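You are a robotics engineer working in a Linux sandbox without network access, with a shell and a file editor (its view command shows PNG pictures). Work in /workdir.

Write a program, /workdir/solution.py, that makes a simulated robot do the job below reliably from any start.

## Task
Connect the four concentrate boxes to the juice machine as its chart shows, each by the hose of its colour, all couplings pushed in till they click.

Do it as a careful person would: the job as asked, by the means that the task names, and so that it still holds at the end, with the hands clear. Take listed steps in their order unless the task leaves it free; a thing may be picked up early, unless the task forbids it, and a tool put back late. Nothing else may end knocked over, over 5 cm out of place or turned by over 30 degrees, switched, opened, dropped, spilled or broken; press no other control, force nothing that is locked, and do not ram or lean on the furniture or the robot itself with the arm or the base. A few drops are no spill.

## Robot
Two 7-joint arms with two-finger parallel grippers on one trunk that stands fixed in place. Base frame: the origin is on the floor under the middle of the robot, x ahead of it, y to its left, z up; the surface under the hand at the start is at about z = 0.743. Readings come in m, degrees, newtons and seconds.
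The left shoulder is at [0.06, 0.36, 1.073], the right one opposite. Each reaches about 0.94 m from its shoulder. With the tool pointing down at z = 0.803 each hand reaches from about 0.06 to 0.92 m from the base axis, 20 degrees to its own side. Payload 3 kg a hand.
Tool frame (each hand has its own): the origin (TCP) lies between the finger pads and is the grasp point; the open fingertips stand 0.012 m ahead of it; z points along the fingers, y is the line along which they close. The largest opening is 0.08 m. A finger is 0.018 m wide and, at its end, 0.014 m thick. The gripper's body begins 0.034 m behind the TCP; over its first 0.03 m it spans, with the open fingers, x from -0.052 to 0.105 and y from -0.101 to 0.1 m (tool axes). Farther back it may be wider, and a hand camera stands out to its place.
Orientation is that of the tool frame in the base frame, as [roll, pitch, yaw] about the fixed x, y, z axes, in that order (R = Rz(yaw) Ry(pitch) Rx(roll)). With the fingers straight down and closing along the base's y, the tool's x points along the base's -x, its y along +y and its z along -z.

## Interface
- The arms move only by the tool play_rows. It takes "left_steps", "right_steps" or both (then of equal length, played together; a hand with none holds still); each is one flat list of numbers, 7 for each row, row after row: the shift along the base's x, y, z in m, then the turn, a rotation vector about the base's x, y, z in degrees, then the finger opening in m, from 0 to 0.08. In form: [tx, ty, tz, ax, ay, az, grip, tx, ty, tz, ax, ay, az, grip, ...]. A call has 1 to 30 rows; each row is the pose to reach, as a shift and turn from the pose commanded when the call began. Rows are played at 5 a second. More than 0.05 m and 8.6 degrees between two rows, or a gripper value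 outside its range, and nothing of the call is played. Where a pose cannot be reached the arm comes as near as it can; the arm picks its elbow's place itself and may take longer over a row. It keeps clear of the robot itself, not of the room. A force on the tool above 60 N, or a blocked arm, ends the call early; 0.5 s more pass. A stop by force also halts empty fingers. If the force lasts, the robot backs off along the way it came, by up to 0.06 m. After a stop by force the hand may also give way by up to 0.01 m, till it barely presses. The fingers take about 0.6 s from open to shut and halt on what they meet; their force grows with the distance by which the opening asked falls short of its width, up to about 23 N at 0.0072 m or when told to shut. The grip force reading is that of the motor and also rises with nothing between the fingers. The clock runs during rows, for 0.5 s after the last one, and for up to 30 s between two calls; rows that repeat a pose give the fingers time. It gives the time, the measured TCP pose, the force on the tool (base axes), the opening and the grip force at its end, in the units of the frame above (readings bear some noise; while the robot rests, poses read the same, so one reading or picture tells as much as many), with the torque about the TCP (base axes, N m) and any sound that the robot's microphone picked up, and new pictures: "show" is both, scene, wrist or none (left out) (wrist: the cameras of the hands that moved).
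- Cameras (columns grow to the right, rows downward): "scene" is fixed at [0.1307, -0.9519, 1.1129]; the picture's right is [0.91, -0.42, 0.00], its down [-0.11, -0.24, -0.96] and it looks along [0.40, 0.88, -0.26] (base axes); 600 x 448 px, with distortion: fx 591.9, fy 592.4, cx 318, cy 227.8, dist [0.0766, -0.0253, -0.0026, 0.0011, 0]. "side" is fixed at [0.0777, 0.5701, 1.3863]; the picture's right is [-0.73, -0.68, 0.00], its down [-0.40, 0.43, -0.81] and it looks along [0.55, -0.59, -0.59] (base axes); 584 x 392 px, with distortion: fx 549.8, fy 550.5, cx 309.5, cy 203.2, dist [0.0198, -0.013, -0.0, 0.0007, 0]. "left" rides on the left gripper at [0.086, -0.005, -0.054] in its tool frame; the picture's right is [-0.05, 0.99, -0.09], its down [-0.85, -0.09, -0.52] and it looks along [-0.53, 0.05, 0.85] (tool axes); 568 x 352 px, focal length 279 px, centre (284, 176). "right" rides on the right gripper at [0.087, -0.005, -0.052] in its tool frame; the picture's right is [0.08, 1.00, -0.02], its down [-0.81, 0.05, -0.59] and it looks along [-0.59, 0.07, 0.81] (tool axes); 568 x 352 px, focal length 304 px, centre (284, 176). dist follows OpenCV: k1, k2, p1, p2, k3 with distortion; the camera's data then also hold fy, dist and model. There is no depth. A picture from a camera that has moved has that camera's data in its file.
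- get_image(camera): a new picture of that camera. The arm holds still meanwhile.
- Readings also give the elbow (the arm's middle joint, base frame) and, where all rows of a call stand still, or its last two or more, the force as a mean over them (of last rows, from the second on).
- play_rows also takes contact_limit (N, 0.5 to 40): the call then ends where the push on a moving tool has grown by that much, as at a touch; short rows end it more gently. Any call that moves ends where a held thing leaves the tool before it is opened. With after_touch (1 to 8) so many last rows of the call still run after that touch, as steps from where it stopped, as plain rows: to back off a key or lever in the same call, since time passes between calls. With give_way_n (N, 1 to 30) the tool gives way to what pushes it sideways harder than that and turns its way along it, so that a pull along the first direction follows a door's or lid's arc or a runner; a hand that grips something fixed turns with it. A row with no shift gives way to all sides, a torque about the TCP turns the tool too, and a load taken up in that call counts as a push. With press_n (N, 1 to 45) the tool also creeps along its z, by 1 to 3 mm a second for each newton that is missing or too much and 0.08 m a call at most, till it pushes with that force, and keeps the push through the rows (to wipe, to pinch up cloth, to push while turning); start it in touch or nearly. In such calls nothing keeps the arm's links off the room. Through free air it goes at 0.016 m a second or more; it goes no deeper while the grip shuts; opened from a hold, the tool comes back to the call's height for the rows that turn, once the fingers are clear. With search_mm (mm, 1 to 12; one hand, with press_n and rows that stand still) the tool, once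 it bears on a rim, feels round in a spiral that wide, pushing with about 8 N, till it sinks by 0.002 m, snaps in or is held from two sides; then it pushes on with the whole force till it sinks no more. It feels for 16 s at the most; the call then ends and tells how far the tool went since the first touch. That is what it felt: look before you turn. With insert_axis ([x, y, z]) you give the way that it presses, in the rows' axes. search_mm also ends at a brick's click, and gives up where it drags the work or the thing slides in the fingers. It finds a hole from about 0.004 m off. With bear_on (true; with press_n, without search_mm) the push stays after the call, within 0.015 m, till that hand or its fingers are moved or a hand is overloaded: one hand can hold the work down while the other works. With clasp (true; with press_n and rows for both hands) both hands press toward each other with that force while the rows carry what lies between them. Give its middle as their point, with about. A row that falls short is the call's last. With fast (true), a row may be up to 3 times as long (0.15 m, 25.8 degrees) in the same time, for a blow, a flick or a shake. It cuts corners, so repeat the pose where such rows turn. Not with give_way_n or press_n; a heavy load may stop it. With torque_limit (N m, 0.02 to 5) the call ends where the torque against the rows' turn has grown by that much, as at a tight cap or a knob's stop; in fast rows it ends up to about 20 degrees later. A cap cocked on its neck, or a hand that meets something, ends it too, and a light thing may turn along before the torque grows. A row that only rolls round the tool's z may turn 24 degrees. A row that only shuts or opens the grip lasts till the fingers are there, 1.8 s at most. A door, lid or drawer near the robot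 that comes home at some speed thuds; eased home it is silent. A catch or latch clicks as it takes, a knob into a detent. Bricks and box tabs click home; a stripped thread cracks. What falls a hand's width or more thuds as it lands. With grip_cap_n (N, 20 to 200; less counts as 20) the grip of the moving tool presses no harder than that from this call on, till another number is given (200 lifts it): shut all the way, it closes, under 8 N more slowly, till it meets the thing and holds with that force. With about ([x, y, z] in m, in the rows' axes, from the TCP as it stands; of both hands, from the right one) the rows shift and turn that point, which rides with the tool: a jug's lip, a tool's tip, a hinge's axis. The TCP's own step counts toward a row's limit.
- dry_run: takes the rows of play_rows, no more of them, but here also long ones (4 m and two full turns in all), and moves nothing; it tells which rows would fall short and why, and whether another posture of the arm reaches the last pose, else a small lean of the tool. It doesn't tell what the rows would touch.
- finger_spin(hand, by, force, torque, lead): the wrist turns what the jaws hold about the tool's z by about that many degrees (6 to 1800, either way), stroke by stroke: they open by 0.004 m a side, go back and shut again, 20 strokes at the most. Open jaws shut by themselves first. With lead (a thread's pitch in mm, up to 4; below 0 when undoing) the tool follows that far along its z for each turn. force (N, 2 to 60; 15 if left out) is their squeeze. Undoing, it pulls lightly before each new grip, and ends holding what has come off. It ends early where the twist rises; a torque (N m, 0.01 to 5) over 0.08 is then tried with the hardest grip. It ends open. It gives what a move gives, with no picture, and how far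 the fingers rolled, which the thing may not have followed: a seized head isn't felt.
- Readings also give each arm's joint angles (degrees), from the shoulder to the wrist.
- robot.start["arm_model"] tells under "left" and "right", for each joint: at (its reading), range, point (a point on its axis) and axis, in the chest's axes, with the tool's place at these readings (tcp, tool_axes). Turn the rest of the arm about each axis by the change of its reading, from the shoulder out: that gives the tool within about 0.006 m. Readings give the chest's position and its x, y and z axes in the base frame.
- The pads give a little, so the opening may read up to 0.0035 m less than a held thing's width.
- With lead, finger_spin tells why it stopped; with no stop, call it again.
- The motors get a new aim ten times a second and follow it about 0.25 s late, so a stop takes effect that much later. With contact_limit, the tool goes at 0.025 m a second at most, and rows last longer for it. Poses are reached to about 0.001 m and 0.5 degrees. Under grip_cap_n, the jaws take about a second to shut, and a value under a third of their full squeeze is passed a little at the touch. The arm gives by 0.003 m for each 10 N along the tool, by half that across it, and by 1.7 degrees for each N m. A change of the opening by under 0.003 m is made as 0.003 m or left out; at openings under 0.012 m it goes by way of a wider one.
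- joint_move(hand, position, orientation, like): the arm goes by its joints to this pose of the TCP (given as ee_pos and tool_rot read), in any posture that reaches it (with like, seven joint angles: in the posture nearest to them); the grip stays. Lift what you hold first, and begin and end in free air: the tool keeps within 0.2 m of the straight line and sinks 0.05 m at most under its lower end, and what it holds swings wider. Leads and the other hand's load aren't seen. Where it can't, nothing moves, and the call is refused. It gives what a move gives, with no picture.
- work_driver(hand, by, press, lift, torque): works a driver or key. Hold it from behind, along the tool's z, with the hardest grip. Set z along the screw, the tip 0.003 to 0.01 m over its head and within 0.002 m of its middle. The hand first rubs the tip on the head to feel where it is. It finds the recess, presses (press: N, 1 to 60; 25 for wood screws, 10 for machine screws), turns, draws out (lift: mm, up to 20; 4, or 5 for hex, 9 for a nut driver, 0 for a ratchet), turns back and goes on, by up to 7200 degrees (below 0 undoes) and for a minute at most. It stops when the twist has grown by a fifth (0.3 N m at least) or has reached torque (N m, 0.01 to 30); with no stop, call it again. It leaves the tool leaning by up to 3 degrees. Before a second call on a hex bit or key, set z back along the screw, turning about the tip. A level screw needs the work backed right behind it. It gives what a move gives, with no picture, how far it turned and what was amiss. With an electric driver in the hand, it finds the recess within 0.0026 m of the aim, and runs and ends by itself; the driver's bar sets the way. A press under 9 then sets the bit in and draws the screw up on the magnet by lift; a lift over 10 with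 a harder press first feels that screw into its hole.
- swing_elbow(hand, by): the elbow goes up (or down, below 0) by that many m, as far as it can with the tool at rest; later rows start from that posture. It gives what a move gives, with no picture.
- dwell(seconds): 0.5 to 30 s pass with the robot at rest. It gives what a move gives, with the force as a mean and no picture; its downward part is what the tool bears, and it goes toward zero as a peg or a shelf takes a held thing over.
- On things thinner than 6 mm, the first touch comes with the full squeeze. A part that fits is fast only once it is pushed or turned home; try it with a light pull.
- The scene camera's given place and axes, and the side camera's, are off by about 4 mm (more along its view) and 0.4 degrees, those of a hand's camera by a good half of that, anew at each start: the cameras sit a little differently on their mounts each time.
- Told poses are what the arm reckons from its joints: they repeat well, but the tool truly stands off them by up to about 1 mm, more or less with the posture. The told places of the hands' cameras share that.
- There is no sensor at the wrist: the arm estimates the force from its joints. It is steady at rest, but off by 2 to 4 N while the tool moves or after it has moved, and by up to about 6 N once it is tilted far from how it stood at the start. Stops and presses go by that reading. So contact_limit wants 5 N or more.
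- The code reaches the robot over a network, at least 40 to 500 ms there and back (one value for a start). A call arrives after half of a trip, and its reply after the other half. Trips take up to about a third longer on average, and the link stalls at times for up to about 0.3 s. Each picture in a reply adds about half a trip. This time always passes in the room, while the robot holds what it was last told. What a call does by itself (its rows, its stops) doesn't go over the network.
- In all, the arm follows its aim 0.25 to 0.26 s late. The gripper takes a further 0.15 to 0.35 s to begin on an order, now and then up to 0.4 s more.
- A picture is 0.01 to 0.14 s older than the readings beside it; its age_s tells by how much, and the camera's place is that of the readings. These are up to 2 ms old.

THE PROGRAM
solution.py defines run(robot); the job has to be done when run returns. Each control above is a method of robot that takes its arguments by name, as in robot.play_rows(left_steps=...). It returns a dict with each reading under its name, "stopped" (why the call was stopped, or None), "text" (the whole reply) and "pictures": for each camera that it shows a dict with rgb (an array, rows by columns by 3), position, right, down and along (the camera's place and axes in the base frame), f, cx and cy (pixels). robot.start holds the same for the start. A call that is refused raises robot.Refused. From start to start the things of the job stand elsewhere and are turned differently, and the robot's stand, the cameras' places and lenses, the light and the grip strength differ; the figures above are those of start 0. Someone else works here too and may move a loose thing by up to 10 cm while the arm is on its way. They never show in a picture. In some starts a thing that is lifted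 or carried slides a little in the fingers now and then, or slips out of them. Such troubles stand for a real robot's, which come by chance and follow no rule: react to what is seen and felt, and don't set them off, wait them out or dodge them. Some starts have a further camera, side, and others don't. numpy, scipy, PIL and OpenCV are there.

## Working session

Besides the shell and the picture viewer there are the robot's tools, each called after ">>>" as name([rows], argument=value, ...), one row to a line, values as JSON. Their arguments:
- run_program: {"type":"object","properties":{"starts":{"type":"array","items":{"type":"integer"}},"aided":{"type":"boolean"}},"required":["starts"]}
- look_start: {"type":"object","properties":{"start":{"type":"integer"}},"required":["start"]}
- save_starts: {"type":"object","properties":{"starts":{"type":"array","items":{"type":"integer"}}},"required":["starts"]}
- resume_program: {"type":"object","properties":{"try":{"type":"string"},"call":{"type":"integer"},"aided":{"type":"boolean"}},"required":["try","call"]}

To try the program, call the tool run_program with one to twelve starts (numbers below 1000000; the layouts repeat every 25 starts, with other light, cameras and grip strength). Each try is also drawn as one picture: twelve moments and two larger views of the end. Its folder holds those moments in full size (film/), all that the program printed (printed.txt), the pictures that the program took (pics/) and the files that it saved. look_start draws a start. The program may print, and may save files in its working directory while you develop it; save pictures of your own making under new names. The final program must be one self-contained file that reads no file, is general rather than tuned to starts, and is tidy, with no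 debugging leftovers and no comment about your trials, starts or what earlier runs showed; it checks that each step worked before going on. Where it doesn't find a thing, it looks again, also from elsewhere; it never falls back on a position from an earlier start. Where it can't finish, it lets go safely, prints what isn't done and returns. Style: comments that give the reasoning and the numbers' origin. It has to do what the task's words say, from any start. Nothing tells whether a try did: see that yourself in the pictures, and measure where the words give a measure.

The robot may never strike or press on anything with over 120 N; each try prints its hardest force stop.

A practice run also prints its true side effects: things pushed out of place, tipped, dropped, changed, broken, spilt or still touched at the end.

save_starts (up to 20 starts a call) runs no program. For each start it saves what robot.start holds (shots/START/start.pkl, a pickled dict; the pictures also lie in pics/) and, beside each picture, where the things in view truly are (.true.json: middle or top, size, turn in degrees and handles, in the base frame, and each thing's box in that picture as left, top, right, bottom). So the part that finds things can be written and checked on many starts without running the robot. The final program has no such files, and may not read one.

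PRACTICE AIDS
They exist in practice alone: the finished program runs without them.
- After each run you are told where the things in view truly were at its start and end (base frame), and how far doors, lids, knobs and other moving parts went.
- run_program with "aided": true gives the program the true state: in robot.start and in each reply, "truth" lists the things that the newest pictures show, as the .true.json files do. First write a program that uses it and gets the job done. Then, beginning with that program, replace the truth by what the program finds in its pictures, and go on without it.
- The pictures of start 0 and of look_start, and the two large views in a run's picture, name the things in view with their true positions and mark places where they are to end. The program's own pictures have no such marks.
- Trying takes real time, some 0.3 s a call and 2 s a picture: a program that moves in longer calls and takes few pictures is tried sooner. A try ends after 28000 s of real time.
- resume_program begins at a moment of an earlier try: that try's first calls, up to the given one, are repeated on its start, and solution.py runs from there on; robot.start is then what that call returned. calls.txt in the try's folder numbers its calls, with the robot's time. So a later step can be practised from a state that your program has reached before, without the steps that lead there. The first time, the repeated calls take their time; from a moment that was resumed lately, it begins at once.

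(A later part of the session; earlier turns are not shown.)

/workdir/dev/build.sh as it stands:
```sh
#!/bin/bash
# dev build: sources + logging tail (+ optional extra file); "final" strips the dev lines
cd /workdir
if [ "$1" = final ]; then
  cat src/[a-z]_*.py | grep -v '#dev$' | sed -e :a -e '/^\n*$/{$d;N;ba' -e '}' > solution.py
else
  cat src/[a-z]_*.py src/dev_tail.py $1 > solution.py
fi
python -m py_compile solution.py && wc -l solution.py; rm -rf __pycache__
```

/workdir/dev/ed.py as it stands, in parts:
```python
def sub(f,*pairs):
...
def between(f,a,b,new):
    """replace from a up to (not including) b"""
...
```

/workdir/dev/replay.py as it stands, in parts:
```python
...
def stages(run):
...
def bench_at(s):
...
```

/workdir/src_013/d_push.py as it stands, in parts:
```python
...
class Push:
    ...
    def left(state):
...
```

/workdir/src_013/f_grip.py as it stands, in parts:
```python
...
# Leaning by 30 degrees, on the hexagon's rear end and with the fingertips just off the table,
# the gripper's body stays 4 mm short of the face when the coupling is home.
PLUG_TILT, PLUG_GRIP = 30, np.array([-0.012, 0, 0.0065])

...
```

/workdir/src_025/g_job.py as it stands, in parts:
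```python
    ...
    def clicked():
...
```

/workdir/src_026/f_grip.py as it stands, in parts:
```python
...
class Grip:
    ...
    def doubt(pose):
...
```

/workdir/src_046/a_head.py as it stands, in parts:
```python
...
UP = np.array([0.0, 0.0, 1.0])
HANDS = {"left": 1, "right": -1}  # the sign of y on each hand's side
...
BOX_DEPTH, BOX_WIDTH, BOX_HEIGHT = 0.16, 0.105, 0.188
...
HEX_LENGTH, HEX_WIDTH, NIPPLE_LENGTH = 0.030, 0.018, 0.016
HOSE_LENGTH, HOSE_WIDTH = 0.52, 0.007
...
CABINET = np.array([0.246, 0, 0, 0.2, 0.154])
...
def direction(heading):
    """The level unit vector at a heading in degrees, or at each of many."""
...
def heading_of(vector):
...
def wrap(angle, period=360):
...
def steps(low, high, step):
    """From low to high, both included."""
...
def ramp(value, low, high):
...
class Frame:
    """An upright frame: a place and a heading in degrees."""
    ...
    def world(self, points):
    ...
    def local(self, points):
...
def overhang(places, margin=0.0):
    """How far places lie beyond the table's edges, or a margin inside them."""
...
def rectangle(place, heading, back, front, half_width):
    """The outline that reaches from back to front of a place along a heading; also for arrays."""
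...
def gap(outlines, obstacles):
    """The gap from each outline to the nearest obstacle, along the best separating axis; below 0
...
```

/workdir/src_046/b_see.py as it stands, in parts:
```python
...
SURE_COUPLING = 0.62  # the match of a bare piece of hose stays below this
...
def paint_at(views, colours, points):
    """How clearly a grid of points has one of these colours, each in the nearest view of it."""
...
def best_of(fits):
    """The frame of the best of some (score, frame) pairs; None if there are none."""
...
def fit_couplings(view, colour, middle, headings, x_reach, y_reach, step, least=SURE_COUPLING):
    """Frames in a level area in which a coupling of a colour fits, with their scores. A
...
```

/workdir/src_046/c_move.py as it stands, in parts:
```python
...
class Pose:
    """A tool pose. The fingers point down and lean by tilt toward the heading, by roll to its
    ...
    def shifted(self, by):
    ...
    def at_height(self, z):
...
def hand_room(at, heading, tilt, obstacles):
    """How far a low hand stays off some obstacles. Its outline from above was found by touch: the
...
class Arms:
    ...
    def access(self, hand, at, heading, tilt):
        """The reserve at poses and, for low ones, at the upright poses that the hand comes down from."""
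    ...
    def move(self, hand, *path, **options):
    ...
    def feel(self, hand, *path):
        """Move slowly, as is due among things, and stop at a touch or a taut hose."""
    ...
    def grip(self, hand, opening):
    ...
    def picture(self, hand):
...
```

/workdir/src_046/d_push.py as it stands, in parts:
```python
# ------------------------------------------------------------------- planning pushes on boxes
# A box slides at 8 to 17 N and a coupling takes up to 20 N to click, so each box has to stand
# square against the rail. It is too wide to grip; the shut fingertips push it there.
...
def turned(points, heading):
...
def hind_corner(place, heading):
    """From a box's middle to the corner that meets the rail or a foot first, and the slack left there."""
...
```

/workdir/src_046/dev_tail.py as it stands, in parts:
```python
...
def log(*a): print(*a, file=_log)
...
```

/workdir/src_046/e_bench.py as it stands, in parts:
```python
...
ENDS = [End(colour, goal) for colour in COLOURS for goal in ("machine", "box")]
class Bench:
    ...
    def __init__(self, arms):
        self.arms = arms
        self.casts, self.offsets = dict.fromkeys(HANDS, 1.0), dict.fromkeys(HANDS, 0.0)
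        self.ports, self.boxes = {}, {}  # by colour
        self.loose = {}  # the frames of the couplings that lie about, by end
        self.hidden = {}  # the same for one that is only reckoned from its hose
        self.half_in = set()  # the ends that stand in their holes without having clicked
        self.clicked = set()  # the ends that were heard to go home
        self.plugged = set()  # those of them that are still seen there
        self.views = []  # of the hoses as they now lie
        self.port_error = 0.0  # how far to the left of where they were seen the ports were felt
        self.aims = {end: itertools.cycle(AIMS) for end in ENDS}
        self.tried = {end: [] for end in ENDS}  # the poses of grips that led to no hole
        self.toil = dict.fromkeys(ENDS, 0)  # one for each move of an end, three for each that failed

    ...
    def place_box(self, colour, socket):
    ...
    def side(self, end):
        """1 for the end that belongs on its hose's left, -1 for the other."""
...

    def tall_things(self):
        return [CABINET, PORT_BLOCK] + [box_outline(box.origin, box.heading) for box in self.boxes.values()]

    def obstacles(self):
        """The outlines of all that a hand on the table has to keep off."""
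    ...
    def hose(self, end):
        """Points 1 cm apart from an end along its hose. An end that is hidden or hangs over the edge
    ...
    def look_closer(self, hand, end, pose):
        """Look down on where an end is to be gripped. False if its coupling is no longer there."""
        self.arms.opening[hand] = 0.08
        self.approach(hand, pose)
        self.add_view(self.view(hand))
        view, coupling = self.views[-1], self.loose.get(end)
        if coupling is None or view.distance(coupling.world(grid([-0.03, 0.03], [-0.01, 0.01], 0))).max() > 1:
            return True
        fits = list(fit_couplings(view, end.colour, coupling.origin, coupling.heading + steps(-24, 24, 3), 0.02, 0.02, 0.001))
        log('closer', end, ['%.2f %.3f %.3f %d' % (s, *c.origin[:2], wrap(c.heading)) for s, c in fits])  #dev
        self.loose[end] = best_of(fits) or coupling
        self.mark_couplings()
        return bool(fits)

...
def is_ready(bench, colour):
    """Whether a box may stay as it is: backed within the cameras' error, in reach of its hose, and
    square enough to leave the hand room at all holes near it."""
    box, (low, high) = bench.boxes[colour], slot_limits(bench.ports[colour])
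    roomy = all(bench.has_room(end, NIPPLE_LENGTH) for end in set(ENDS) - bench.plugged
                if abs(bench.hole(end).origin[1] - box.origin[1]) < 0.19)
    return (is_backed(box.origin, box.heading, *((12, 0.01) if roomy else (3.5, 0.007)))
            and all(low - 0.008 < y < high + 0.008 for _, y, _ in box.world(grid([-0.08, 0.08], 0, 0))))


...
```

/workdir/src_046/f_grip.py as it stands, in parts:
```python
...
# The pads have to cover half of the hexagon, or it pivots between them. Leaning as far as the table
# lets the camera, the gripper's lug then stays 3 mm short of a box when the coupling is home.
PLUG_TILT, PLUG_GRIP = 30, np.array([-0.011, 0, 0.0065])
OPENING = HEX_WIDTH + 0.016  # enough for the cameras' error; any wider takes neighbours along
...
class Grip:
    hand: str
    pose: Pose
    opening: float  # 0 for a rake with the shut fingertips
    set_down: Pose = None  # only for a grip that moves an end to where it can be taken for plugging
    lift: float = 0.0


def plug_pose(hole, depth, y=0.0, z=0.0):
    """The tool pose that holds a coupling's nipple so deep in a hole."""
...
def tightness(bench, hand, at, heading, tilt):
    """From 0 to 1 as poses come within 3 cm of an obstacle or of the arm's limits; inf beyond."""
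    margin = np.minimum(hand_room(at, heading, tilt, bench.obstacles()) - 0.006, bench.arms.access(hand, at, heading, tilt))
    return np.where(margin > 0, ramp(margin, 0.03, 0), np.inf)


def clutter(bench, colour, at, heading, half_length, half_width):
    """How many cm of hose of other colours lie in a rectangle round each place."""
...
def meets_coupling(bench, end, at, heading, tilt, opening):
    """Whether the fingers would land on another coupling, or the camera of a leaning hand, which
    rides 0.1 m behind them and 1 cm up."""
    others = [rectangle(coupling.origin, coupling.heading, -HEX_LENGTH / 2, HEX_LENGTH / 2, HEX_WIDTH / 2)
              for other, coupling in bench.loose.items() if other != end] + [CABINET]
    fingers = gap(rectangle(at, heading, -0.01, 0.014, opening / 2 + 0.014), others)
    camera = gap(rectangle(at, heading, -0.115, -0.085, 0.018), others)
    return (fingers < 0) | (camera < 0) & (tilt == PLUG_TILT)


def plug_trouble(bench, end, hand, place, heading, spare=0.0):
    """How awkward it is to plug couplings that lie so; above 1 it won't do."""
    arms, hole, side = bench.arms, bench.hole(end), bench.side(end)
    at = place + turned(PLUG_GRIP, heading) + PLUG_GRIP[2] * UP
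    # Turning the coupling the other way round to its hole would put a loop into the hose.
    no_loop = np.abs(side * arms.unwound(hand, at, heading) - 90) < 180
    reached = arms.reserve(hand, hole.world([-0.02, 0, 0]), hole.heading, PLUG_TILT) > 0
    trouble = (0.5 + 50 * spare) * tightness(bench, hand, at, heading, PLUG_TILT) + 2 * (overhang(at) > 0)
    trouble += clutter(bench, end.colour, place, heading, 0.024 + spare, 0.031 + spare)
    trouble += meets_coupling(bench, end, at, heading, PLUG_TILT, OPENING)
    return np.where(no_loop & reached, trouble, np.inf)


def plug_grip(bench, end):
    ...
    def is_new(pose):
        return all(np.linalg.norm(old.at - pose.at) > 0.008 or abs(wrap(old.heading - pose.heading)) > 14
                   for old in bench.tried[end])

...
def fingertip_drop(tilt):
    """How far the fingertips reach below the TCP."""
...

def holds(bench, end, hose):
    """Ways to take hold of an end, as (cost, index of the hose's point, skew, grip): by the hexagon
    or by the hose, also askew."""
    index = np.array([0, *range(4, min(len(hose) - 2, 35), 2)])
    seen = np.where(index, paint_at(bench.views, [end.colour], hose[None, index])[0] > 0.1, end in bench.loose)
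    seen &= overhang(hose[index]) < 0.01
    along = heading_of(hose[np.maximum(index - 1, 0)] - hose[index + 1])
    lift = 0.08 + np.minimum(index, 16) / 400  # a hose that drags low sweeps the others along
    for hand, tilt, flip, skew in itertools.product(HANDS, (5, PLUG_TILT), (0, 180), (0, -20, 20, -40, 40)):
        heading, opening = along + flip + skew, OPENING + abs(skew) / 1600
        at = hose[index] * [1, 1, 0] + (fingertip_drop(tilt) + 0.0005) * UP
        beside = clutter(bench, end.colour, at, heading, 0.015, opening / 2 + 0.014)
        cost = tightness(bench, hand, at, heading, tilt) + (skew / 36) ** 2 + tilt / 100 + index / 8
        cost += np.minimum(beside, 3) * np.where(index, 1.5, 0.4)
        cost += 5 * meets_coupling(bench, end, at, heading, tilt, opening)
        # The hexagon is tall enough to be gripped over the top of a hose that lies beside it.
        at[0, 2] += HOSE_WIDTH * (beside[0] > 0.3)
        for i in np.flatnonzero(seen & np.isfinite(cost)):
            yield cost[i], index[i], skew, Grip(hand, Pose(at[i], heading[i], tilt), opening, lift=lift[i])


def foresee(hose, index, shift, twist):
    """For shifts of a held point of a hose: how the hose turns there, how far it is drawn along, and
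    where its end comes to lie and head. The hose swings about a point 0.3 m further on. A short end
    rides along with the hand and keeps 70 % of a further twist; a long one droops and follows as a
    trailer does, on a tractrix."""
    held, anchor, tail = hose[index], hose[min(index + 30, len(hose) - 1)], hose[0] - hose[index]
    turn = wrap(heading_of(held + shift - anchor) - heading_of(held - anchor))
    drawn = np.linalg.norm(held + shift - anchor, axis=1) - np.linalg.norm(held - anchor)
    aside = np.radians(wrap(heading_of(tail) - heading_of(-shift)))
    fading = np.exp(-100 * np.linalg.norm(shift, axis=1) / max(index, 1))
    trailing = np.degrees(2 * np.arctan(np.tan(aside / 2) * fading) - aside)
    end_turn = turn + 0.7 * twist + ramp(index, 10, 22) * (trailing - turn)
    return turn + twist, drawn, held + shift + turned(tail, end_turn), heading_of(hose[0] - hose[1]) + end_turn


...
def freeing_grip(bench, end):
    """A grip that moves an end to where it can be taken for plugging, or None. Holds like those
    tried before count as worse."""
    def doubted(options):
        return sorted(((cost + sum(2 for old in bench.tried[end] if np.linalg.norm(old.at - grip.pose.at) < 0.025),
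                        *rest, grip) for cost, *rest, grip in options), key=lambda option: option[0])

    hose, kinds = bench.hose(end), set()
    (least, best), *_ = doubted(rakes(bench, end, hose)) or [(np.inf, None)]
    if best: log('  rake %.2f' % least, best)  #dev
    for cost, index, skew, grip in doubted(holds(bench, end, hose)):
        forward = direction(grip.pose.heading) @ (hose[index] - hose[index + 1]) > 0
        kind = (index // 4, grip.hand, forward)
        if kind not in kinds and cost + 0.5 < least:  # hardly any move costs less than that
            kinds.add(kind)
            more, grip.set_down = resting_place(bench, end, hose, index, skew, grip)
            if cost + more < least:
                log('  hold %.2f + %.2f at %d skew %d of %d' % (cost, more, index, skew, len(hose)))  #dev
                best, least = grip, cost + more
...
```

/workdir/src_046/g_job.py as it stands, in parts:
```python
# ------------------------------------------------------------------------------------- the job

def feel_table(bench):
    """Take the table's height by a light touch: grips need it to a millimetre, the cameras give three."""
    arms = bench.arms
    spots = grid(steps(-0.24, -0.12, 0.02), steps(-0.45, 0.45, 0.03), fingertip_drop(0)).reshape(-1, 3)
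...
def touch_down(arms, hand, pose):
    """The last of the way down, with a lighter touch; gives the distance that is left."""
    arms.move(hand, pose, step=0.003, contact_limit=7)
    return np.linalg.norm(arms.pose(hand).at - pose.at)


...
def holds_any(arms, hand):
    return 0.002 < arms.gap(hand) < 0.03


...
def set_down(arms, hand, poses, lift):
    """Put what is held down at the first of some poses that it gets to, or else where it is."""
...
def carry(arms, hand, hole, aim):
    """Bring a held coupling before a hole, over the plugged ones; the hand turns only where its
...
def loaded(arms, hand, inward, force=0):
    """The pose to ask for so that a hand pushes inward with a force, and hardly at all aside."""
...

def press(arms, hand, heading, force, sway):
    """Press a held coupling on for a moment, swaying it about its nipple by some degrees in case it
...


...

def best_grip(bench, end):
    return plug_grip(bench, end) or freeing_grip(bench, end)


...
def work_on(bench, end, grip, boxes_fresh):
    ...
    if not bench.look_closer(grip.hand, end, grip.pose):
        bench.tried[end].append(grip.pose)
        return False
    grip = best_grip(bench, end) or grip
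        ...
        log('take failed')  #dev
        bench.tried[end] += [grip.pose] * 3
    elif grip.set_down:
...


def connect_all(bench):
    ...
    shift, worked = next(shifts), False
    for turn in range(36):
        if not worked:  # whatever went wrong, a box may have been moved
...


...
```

```bash
cd /workdir && cat dev/ed.py && cat > /tmp/e1.py <<'EOF'
import sys; sys.path.insert(0,'dev')
from ed import *
between('src/g_job.py','def press(arms','def best_grip', '''def offset(hole, at):
    """How deep in a hole, how far to its left and how far over it a TCP's place puts a held nipple."""
    return hole.local(at) - hole.local(plug_pose(hole, 0).at)


def press(arms, hand, hole, line, force, sway):
    """Press a held coupling on for a moment, swaying it about its nipple by some degrees so that it
    doesn't bind. The force is set by the arm's give, so the hand can't run on when the coupling
    yields; it ends at 12 N, which the last 3 mm of the coupling's way take off."""
    inward, path = direction(hole.heading), []
    for phase in np.linspace(0, 2 * np.pi, 14 if sway else 8)[1:]:
        push = 12 + (force - 12) * min(1, 1.5 * np.sin(phase / 2))
        x, y, z = offset(hole, loaded(arms, hand, inward, push).at)
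        # Giving way any further would tilt the coupling or let its box swing about a rear corner.
        pose = plug_pose(hole, x, np.clip(y, line - 0.002, line + 0.002), np.clip(z, -0.003, 0.001))
        pose.heading += swing(y) + sway * np.sin(2 * phase)
        pose.tilt += push / 40 + sway * np.sin(phase)  # the wrist gives by a degree or two
        path.append(pose)
    nipple = (0.033 * inward - PLUG_GRIP[2] * UP) @ arms.frame.axes
    arms.move(hand, *path, about=list(nipple))


def swing(aside):
    """By how many degrees a box turns about its back when its coupling goes so far to the left."""
    return -np.degrees(aside / (BOX_DEPTH + HEX_LENGTH))


def push_in(arms, hand, hole, slack, aim):
    """Feel for a hole with the held coupling and push it in; a box may first slide back by its
    slack. True once it has clicked."""
    clicks, inward = arms.heard["snap"], direction(hole.heading)

    def is_pending():
        return arms.heard["snap"] == clicks and holds_any(arms, hand)

    def depth():
        return offset(hole, arms.pose(hand).at)[0]

    def press_on(*forces, sway=2.5):
        for force in forces:
            before = depth()
            if is_pending() and before < slack + 2 * NIPPLE_LENGTH:
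                press(arms, hand, hole, entry[1], force, sway)
                log('  depth', offset(hole, arms.pose(hand).at), arms.heard["snap"] > clicks, 'slack %.4f' % slack)  #dev
            if force == FIRMEST_PUSH and depth() < before + 0.0004:
                return

    def go_to(goal, **options):
        arms.move(hand, arms.pose(hand).shifted((goal - depth()) * inward), step=0.003, **options)

    def regrip(goal):
        if is_pending():
            arms.picture(hand); log('NOTE regrip')  #dev
            arms.move(hand, loaded(arms, hand, inward))
            arms.grip(hand, 0.026)
            go_to(goal, contact_limit=7)
            arms.grip(hand, 0)

    arms.move(hand, plug_pose(hole, slack + 0.02, *aim), step=0.003, contact_limit=7)
    touch, entry, sank = depth(), offset(hole, arms.pose(hand).at), False
    for force, sway in ((25, 0), (29, 2.5)):  # the first search may only slide a box home against the rail
        if is_pending() and depth() < slack + 0.011:
            arms.move(hand, hold=11, press_n=18, search_mm=6, insert_axis=list(inward @ arms.frame.axes))
            log('  depth', offset(hole, arms.pose(hand).at), arms.heard["snap"] > clicks, 'slack %.4f' % slack)  #dev
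            entry, sank = offset(hole, arms.pose(hand).at), sank or "sank" in str(arms.last["stopped"])
        press_on(force, sway=sway)
    # The face may be 7 mm from where it was seen, so any less depth proves nothing.
    if sank or depth() > min(touch + 0.005, 0.009):
        press_on(33, 36, 39, *[FIRMEST_PUSH] * 5)
        # The coupling may have slid back between the fingers: push it from behind its hexagon.
        regrip(entry[0] - 0.023)
        press_on(32, 37, *[FIRMEST_PUSH] * 3)
        regrip(entry[0] - 0.004)
    if arms.heard["snap"] == clicks:
        arms.picture(hand)  #dev
        arms.move(hand, loaded(arms, hand, inward))
        go_to(-0.015)
    return arms.heard["snap"] > clicks


def stays_in(arms, hand, heading, rock):
    """Try a plugged coupling with a light pull. Rocking it from side to side meanwhile walks its box
    about 2 mm off the rail, so that it isn't left jammed against it."""
    pops, pulled = arms.heard["pop"], loaded(arms, hand, direction(heading), -5)
    arms.move(hand, pulled)
    for aside in (0.012, -0.009, 0) if rock else ():
        at = pulled.at + turned(np.array([-0.0015, aside]), heading)
        arms.move(hand, Pose(at, pulled.heading + 0.7 * swing(aside), pulled.tilt), step=0.003, contact_limit=25)
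    return arms.heard["pop"] == pops


def plug(bench, end, grip):
    """Plug a held end in and let go, or else put it down: a search in vain leaves it askew in the fingers."""
    arms, hand, hole, box = bench.arms, grip.hand, bench.hole(end), bench.boxes[end.colour]
    slack = max(hind_corner(box.origin, box.heading)[1], 0) if end.goal == "box" else 0.0
    aim, half_in = next(bench.aims[end]), end in bench.half_in
    bench.clicked.discard(end)
    if not ((half_in or carry(arms, hand, hole, aim)) and push_in(arms, hand, hole, slack, aim)):
        log('plug', end, 'NONE')  #dev
        # In the middle of the table: taken all the way back, it could shove its hose over the edge.
        at = np.array([-0.18, arms.pose(hand).at[1], HEX_WIDTH / 2 + PLUG_GRIP[2]])
        set_down(arms, hand, [Pose(at, 60 * bench.side(end), PLUG_TILT), grip.pose.at_height(at[2])], 0.085)
        return False
    log('plug', end, 'CLICK')  #dev
    x, y, _ = offset(hole, arms.pose(hand).at)
    if end.goal == "box":
        bench.place_box(end.colour, Frame(hole.world([min(x - NIPPLE_LENGTH, slack), y, 0]), hole.heading))
    else:
        bench.port_error += 0.7 * y  # the nipple's play makes a single reading a little unsure
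    if stays_in(arms, hand, hole.heading, rock=end.goal == "box" and not half_in):
        bench.clicked.add(end)
    else: log('NOTE popped')  #dev
    arms.grip(hand, OPENING)
    # Where the fingers have slid forward, the gripper touches the face: it backs off before it rises.
    arms.feel(hand, arms.pose(hand).shifted(0.03 * UP - 0.04 * direction(hole.heading)))
    return end in bench.clicked


''')
sub('src/g_job.py','''    arms.move(hand, pose, step=0.003, contact_limit=7)
    return np''','''    for _ in range(2):  # the wrist's meeting a limit also feels like a touch
        if arms.move(hand, pose, step=0.003, contact_limit=7):
            break
    return np''','0.002 < arms.gap(hand) < 0.03','0.002 < arms.gap(hand) < 0.034  # up to a hexagon held corner to corner',
'bench.tried[end].append(grip.pose)\n        return','bench.tried[end].append(grip)\n        return','+= [grip.pose] * 3','+= [grip] * 3','bench.tried[end].append(grip.pose)\n        if','bench.tried[end].append(grip)\n        if',
'''# ------------------------------------------------------------------------------------- the job
''','''# ------------------------------------------------------------------------------------- the job

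FIRMEST_PUSH = 42  # N, the most that a push fit takes

''')
sub('src/f_grip.py','[-0.011, 0, 0.0065]','[-0.012, 0, 0.0065]','stays 3 mm short','stays 4 mm short',
'''    lift: float = 0.0
''','''    lift: float = 0.0
    part: int = None  # of the hose that is lifted, counted in 4 cm from the hexagon; -1 is the nipple
''',
'''    """From 0 to 1 as poses come within 3 cm of an obstacle or of the arm's limits; inf beyond."""
    margin = np.minimum(hand_room(at, heading, tilt, bench.obstacles()) - 0.006, bench.arms.access(hand, at, heading, tilt))
''','''    """From 0 to 1 as poses come within 3 cm of an obstacle or of the arm's limits; inf beyond."""
    margin = np.minimum(hand_room(at, heading, tilt, bench.obstacles()) - 0.006,
                        bench.arms.access(hand, at, heading, tilt) + bench.daring())
''','hole.heading, PLUG_TILT) > 0\n    trouble','hole.heading, PLUG_TILT) > -bench.daring()\n    trouble',
'''    others = [rectangle(coupling.origin, coupling.heading, -HEX_LENGTH / 2, HEX_LENGTH / 2, HEX_WIDTH / 2)
              for other, coupling in bench.loose.items() if other != end] + [CABINET]
''','''    parts = ((-HEX_LENGTH / 2, HEX_LENGTH / 2, HEX_WIDTH / 2), (0, HEX_LENGTH / 2 + NIPPLE_LENGTH, 0.004))
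    others = [rectangle(coupling.origin, coupling.heading, *part)
              for other, coupling in bench.loose.items() if other != end for part in parts] + [CABINET]
''',
'''        return all(np.linalg.norm(old.at - pose.at) > 0.008 or abs(wrap(old.heading - pose.heading)) > 14
''','''        return all(np.linalg.norm(old.pose.at - pose.at) > 0.008 or abs(wrap(old.pose.heading - pose.heading)) > 14
''',
'''        return sorted(((cost + sum(2 for old in bench.tried[end] if np.linalg.norm(old.at - grip.pose.at) < 0.025),
                        *rest, grip) for cost, *rest, grip in options), key=lambda option: option[0])
''','''        def doubt(grip):
            return sum(2 * (np.linalg.norm(old.pose.at - grip.pose.at) < 0.025) + 0.7 * (old.part == grip.part)
                       for old in bench.tried[end])

        return sorted(((cost + doubt(grip), *rest, grip) for cost, *rest, grip in options), key=lambda option: option[0])
''','kind = (index // 4, grip.hand, forward)','kind = (grip.part, grip.hand, forward)')
between('src/f_grip.py','def holds(bench','def foresee','''def holds(bench, end, hose):
    """Ways to take hold of an end, as (cost, index of the hose's point, skew, grip): by the hexagon,
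    the nipple or the hose, also askew and with the fingers less far apart."""
    index = np.array([0, 0, *range(4, min(len(hose) - 2, 35), 2)])
    seen = np.where(index, paint_at(bench.views, [end.colour], hose[None, index])[0] > 0.1, end in bench.loose)
    seen &= overhang(hose[index]) < 0.01
    along = heading_of(hose[np.maximum(index - 1, 0)] - hose[index + 1])
    places, part = hose[index] * [1, 1, 0], index // 4
    places[1], part[1] = places[0] + (HEX_LENGTH / 2 + 0.011) * direction(along[0]), -1
    lift = 0.08 + np.minimum(index, 16) / 400  # a hose that drags low sweeps the others along
    styles = ((0, OPENING), (0, 0.025), (-20, 0.042), (20, 0.042), (-40, 0.052), (40, 0.052))
    for hand, tilt, flip, (skew, opening) in itertools.product(HANDS, (5, PLUG_TILT), (0, 180), styles):
        heading, at = along + flip + skew, places + (fingertip_drop(tilt) + 0.0005) * UP
        beside = clutter(bench, end.colour, at, heading, 0.015, opening / 2 + 0.014)
        cost = tightness(bench, hand, at, heading, tilt) + (skew / 36) ** 2 + tilt / 100 + index / 8
        cost += np.minimum(beside, 3) * np.where(part, 1.5, 0.4) + 0.4 * (opening < OPENING)
        cost += 5 * meets_coupling(bench, end, at, heading, tilt, opening) + (part < 0) * (1.5 + abs(skew))
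        # Another hose between the fingers would come along, unless they shut on the thicker hexagon.
        cost += 4 * ramp(clutter(bench, end.colour, at, heading, 0.009, opening / 2), 0.3, 1.2) * (part != 0)
        # That is also tall enough to be gripped over the top of a hose that lies beside it.
        at[0, 2] += HOSE_WIDTH * (beside[0] > 0.3)
        for i in np.flatnonzero(seen & np.isfinite(cost)):
            yield cost[i], index[i], skew, Grip(hand, Pose(at[i], heading[i], tilt), opening, None, lift[i], part[i])


''')
sub('src/e_bench.py','# the poses of grips that led to no hole','# the grips that led to no hole',
'''    def tall_things(self):''','''    def daring(self):
        """The arm's true limits lie about 12 mm or degrees beyond those that are reckoned with. An end
        that keeps giving trouble may use this much of that."""
        return 0.012 * ramp(max(self.toil[end] * (end not in self.plugged) for end in ENDS), 0, 3)

    def tall_things(self):''',
'''        fits = list(fit_couplings(view, end.colour, coupling.origin, coupling.heading + steps(-24, 24, 3), 0.02, 0.02, 0.001))
''','''        fits = list(fit_couplings(view, end.colour, coupling.origin, coupling.heading + steps(-24, 24, 3),
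                                  0.02, 0.02, 0.001, least=0.35))  # a hose may cover half of it
''','best_of(fits) or coupling','best_of(fit for fit in fits if fit[0] > SURE_COUPLING) or coupling')
sub('src/d_push.py','a coupling takes up to 20 N to click','a coupling takes 15 to 40 N to click')
sub('src/e_bench.py','(3.5, 0.007)','(4.5, 0.007)')
sub('src/g_job.py','range(36)','range(48)')
EOF
python /tmp/e1.py && dev/build.sh && python dev/t24.py 046_start713 | cut -c1-900; python dev/t24.py 046_start701 | cut -c1-900
```

```text
def sub(f,*pairs):
    f='src/'+f if '/' not in f else f
    s=open(f).read()
    for a,b in zip(pairs[::2],pairs[1::2]):
        assert s.count(a)==1,(f,a,s.count(a)); s=s.replace(a,b)
    open(f,'w').write(s)
def between(f,a,b,new):
    """replace from a up to (not including) b"""
    f='src/'+f; s=open(f).read(); assert s.count(a)==1,(a,s.count(a)); i=s.index(a); j=s.index(b,i+len(a)) if b else len(s)
    open(f,'w').write(s[:i]+new+s[j:])
701 0:obf>obf0 | 1:ob>ob | 2:omf>omR | 3:omf>omf0 | 4:om>om | 5:pb>pb | 6:pmf>pmf0 | 7:pm>pm | 8:pmf>pmf0 | 9:pm>pm | 10:pm>pm | 11:ybf>pm | 12:yb>pm | 13:ymf>pmf0 | 14:ymf>ymf0 | 15:ym>pm | 16:gb>pmR | 17:gmf>pmf0 | 18:gmf>pmf0 | 19:gmf>pmf6 | 20:gmf>pmf0 | 21:gmf>pmf0 | 22:gmf>pmf0 | 23:gmf>pmf0 | 24:gmf>pmf0 | 25:gmf>pmf0 | 26:pmf>pmf0 | 27:gmf>gmR | 28:gmf>gmR | 29:pmf>pmf0 | 30:gmf>gmf0 | 31:pm>gmf0 | 32:gmf>gmf0 | 33:gmf>gmf0 | 34:gmf>gmf0 | 35:gmf>gmf0 see 0.9sTraceback (most recent call last):
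  File "/tmp/e1.py", line 3, in <module>
    between('src/g_job.py','def press(arms','def best_grip', '''def offset(hole, at):
    ~~~~~~~^^^^^^^^^^^^^^^^^^^^^^^^^^^^^^^^^^^^^^^^^^^^^^^^^^^^^^^^^^^^^^^^^^^^^^^^^^
        """How deep in a hole, how far to its left and how far over it a TCP's place puts a held nipple."""
        ^^^^^^^^^^^^^^^^^^^^^^^^^^^^^^^^^^^^^^^^^^^^^^^^^^^^^^^^^^^^^^^^^^^^^^^^^^^^^^^^^^^^^^^^^^^^^^^^^^^
    ...<115 lines>...
    
    
    ''')
    ^^^^
  File "/workdir/dev/ed.py", line 9, in between
    f='src/'+f; s=open(f).read(); assert s.count(a)==1,(a,s.count(a)); i=s.index(a); j=s.index(b,i+len(a)) if b else len(s)
                  ~~~~^^^
FileNotFoundError: [Errno 2] No such file or directory: 'src/src/g_job.py'
```

```bash
cd /workdir && sed -i "s#    f='src/'+f; s=open#    f='src/'+f if '/' not in f else f; s=open#" dev/ed.py && python /tmp/e1.py && dev/build.sh && cat > dev/t29.py <<'EOF'
# python dev/t29.py RUNDIR toil stage.. : present best grip for the end that was worked on
from replay import *
import time
S=stages(sys.argv[1]); lib.log=lambda *a:None
for n in map(int,sys.argv[3:]):
    s=S[n]; b=bench_at(s); e=s['end']; b.toil[e]=int(sys.argv[2]); t=time.process_time(); g=best_grip(b,e)
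    print(n,e,g,g and (g.part,g.opening),'%.1fs'%(time.process_time()-t))
EOF
python dev/t29.py 046_start701 1 17 21 23 32 34 & python dev/t29.py 046_start713 1 11 12 13 14 18 20 24; wait
```

```text
1613 solution.py
17 green/machine right (-0.194 -0.264 0.0202 h70 t5) -> (-0.284 -0.064 0.0202 h-32 t5) (np.int64(0), 0.042) 0.7s
21 green/machine right (-0.238 -0.254 0.0132 h70 t5) -> (-0.298 -0.034 0.0132 h-37 t5) (np.int64(0), 0.042) 1.0s
23 green/machine left (-0.241 -0.230 0.0155 h-105 t30) (None, 0.034) 0.0s
32 green/machine left (-0.229 -0.192 0.0155 h-105 t30) (None, 0.034) 0.0s
34 green/machine left (-0.247 -0.212 0.0155 h-105 t30) (None, 0.034) 0.0s
11 yellow/machine left (-0.256 0.060 0.0202 h-90 t5) -> (-0.211 0.060 0.0202 h-98 t5) (np.int64(0), 0.034) 0.6s
12 yellow/machine right (-0.175 0.081 0.0132 h60 t5) -> (-0.280 0.041 0.0132 h82 t5) (np.int64(-1), 0.034) 0.7s
13 yellow/machine right (-0.259 0.045 0.0132 h75 t5) -> (-0.214 0.045 0.0132 h96 t5) (np.int64(-1), 0.034) 0.6s
14 yellow/machine right (-0.193 0.061 0.0132 h60 t5) -> (-0.163 0.081 0.0132 h24 t5) (np.int64(-1), 0.034) 0.8s
18 green/box left (-0.214 0.014 0.0202 h-75 t5) -> (-0.259 0.014 0.0202 h-66 t5) (np.int64(0), 0.034) 0.8s
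20 green/box left (-0.252 0.092 0.0132 h-5 t5) -> (-0.267 0.152 0.0132 h-47 t5) (np.int64(0), 0.052) 3.3s
24 yellow/machine left (-0.295 0.153 0.0132 h-75 t5) -> (-0.190 0.133 0.0132 h-95 t5) (np.int64(-1), 0.034) 0.7s
```

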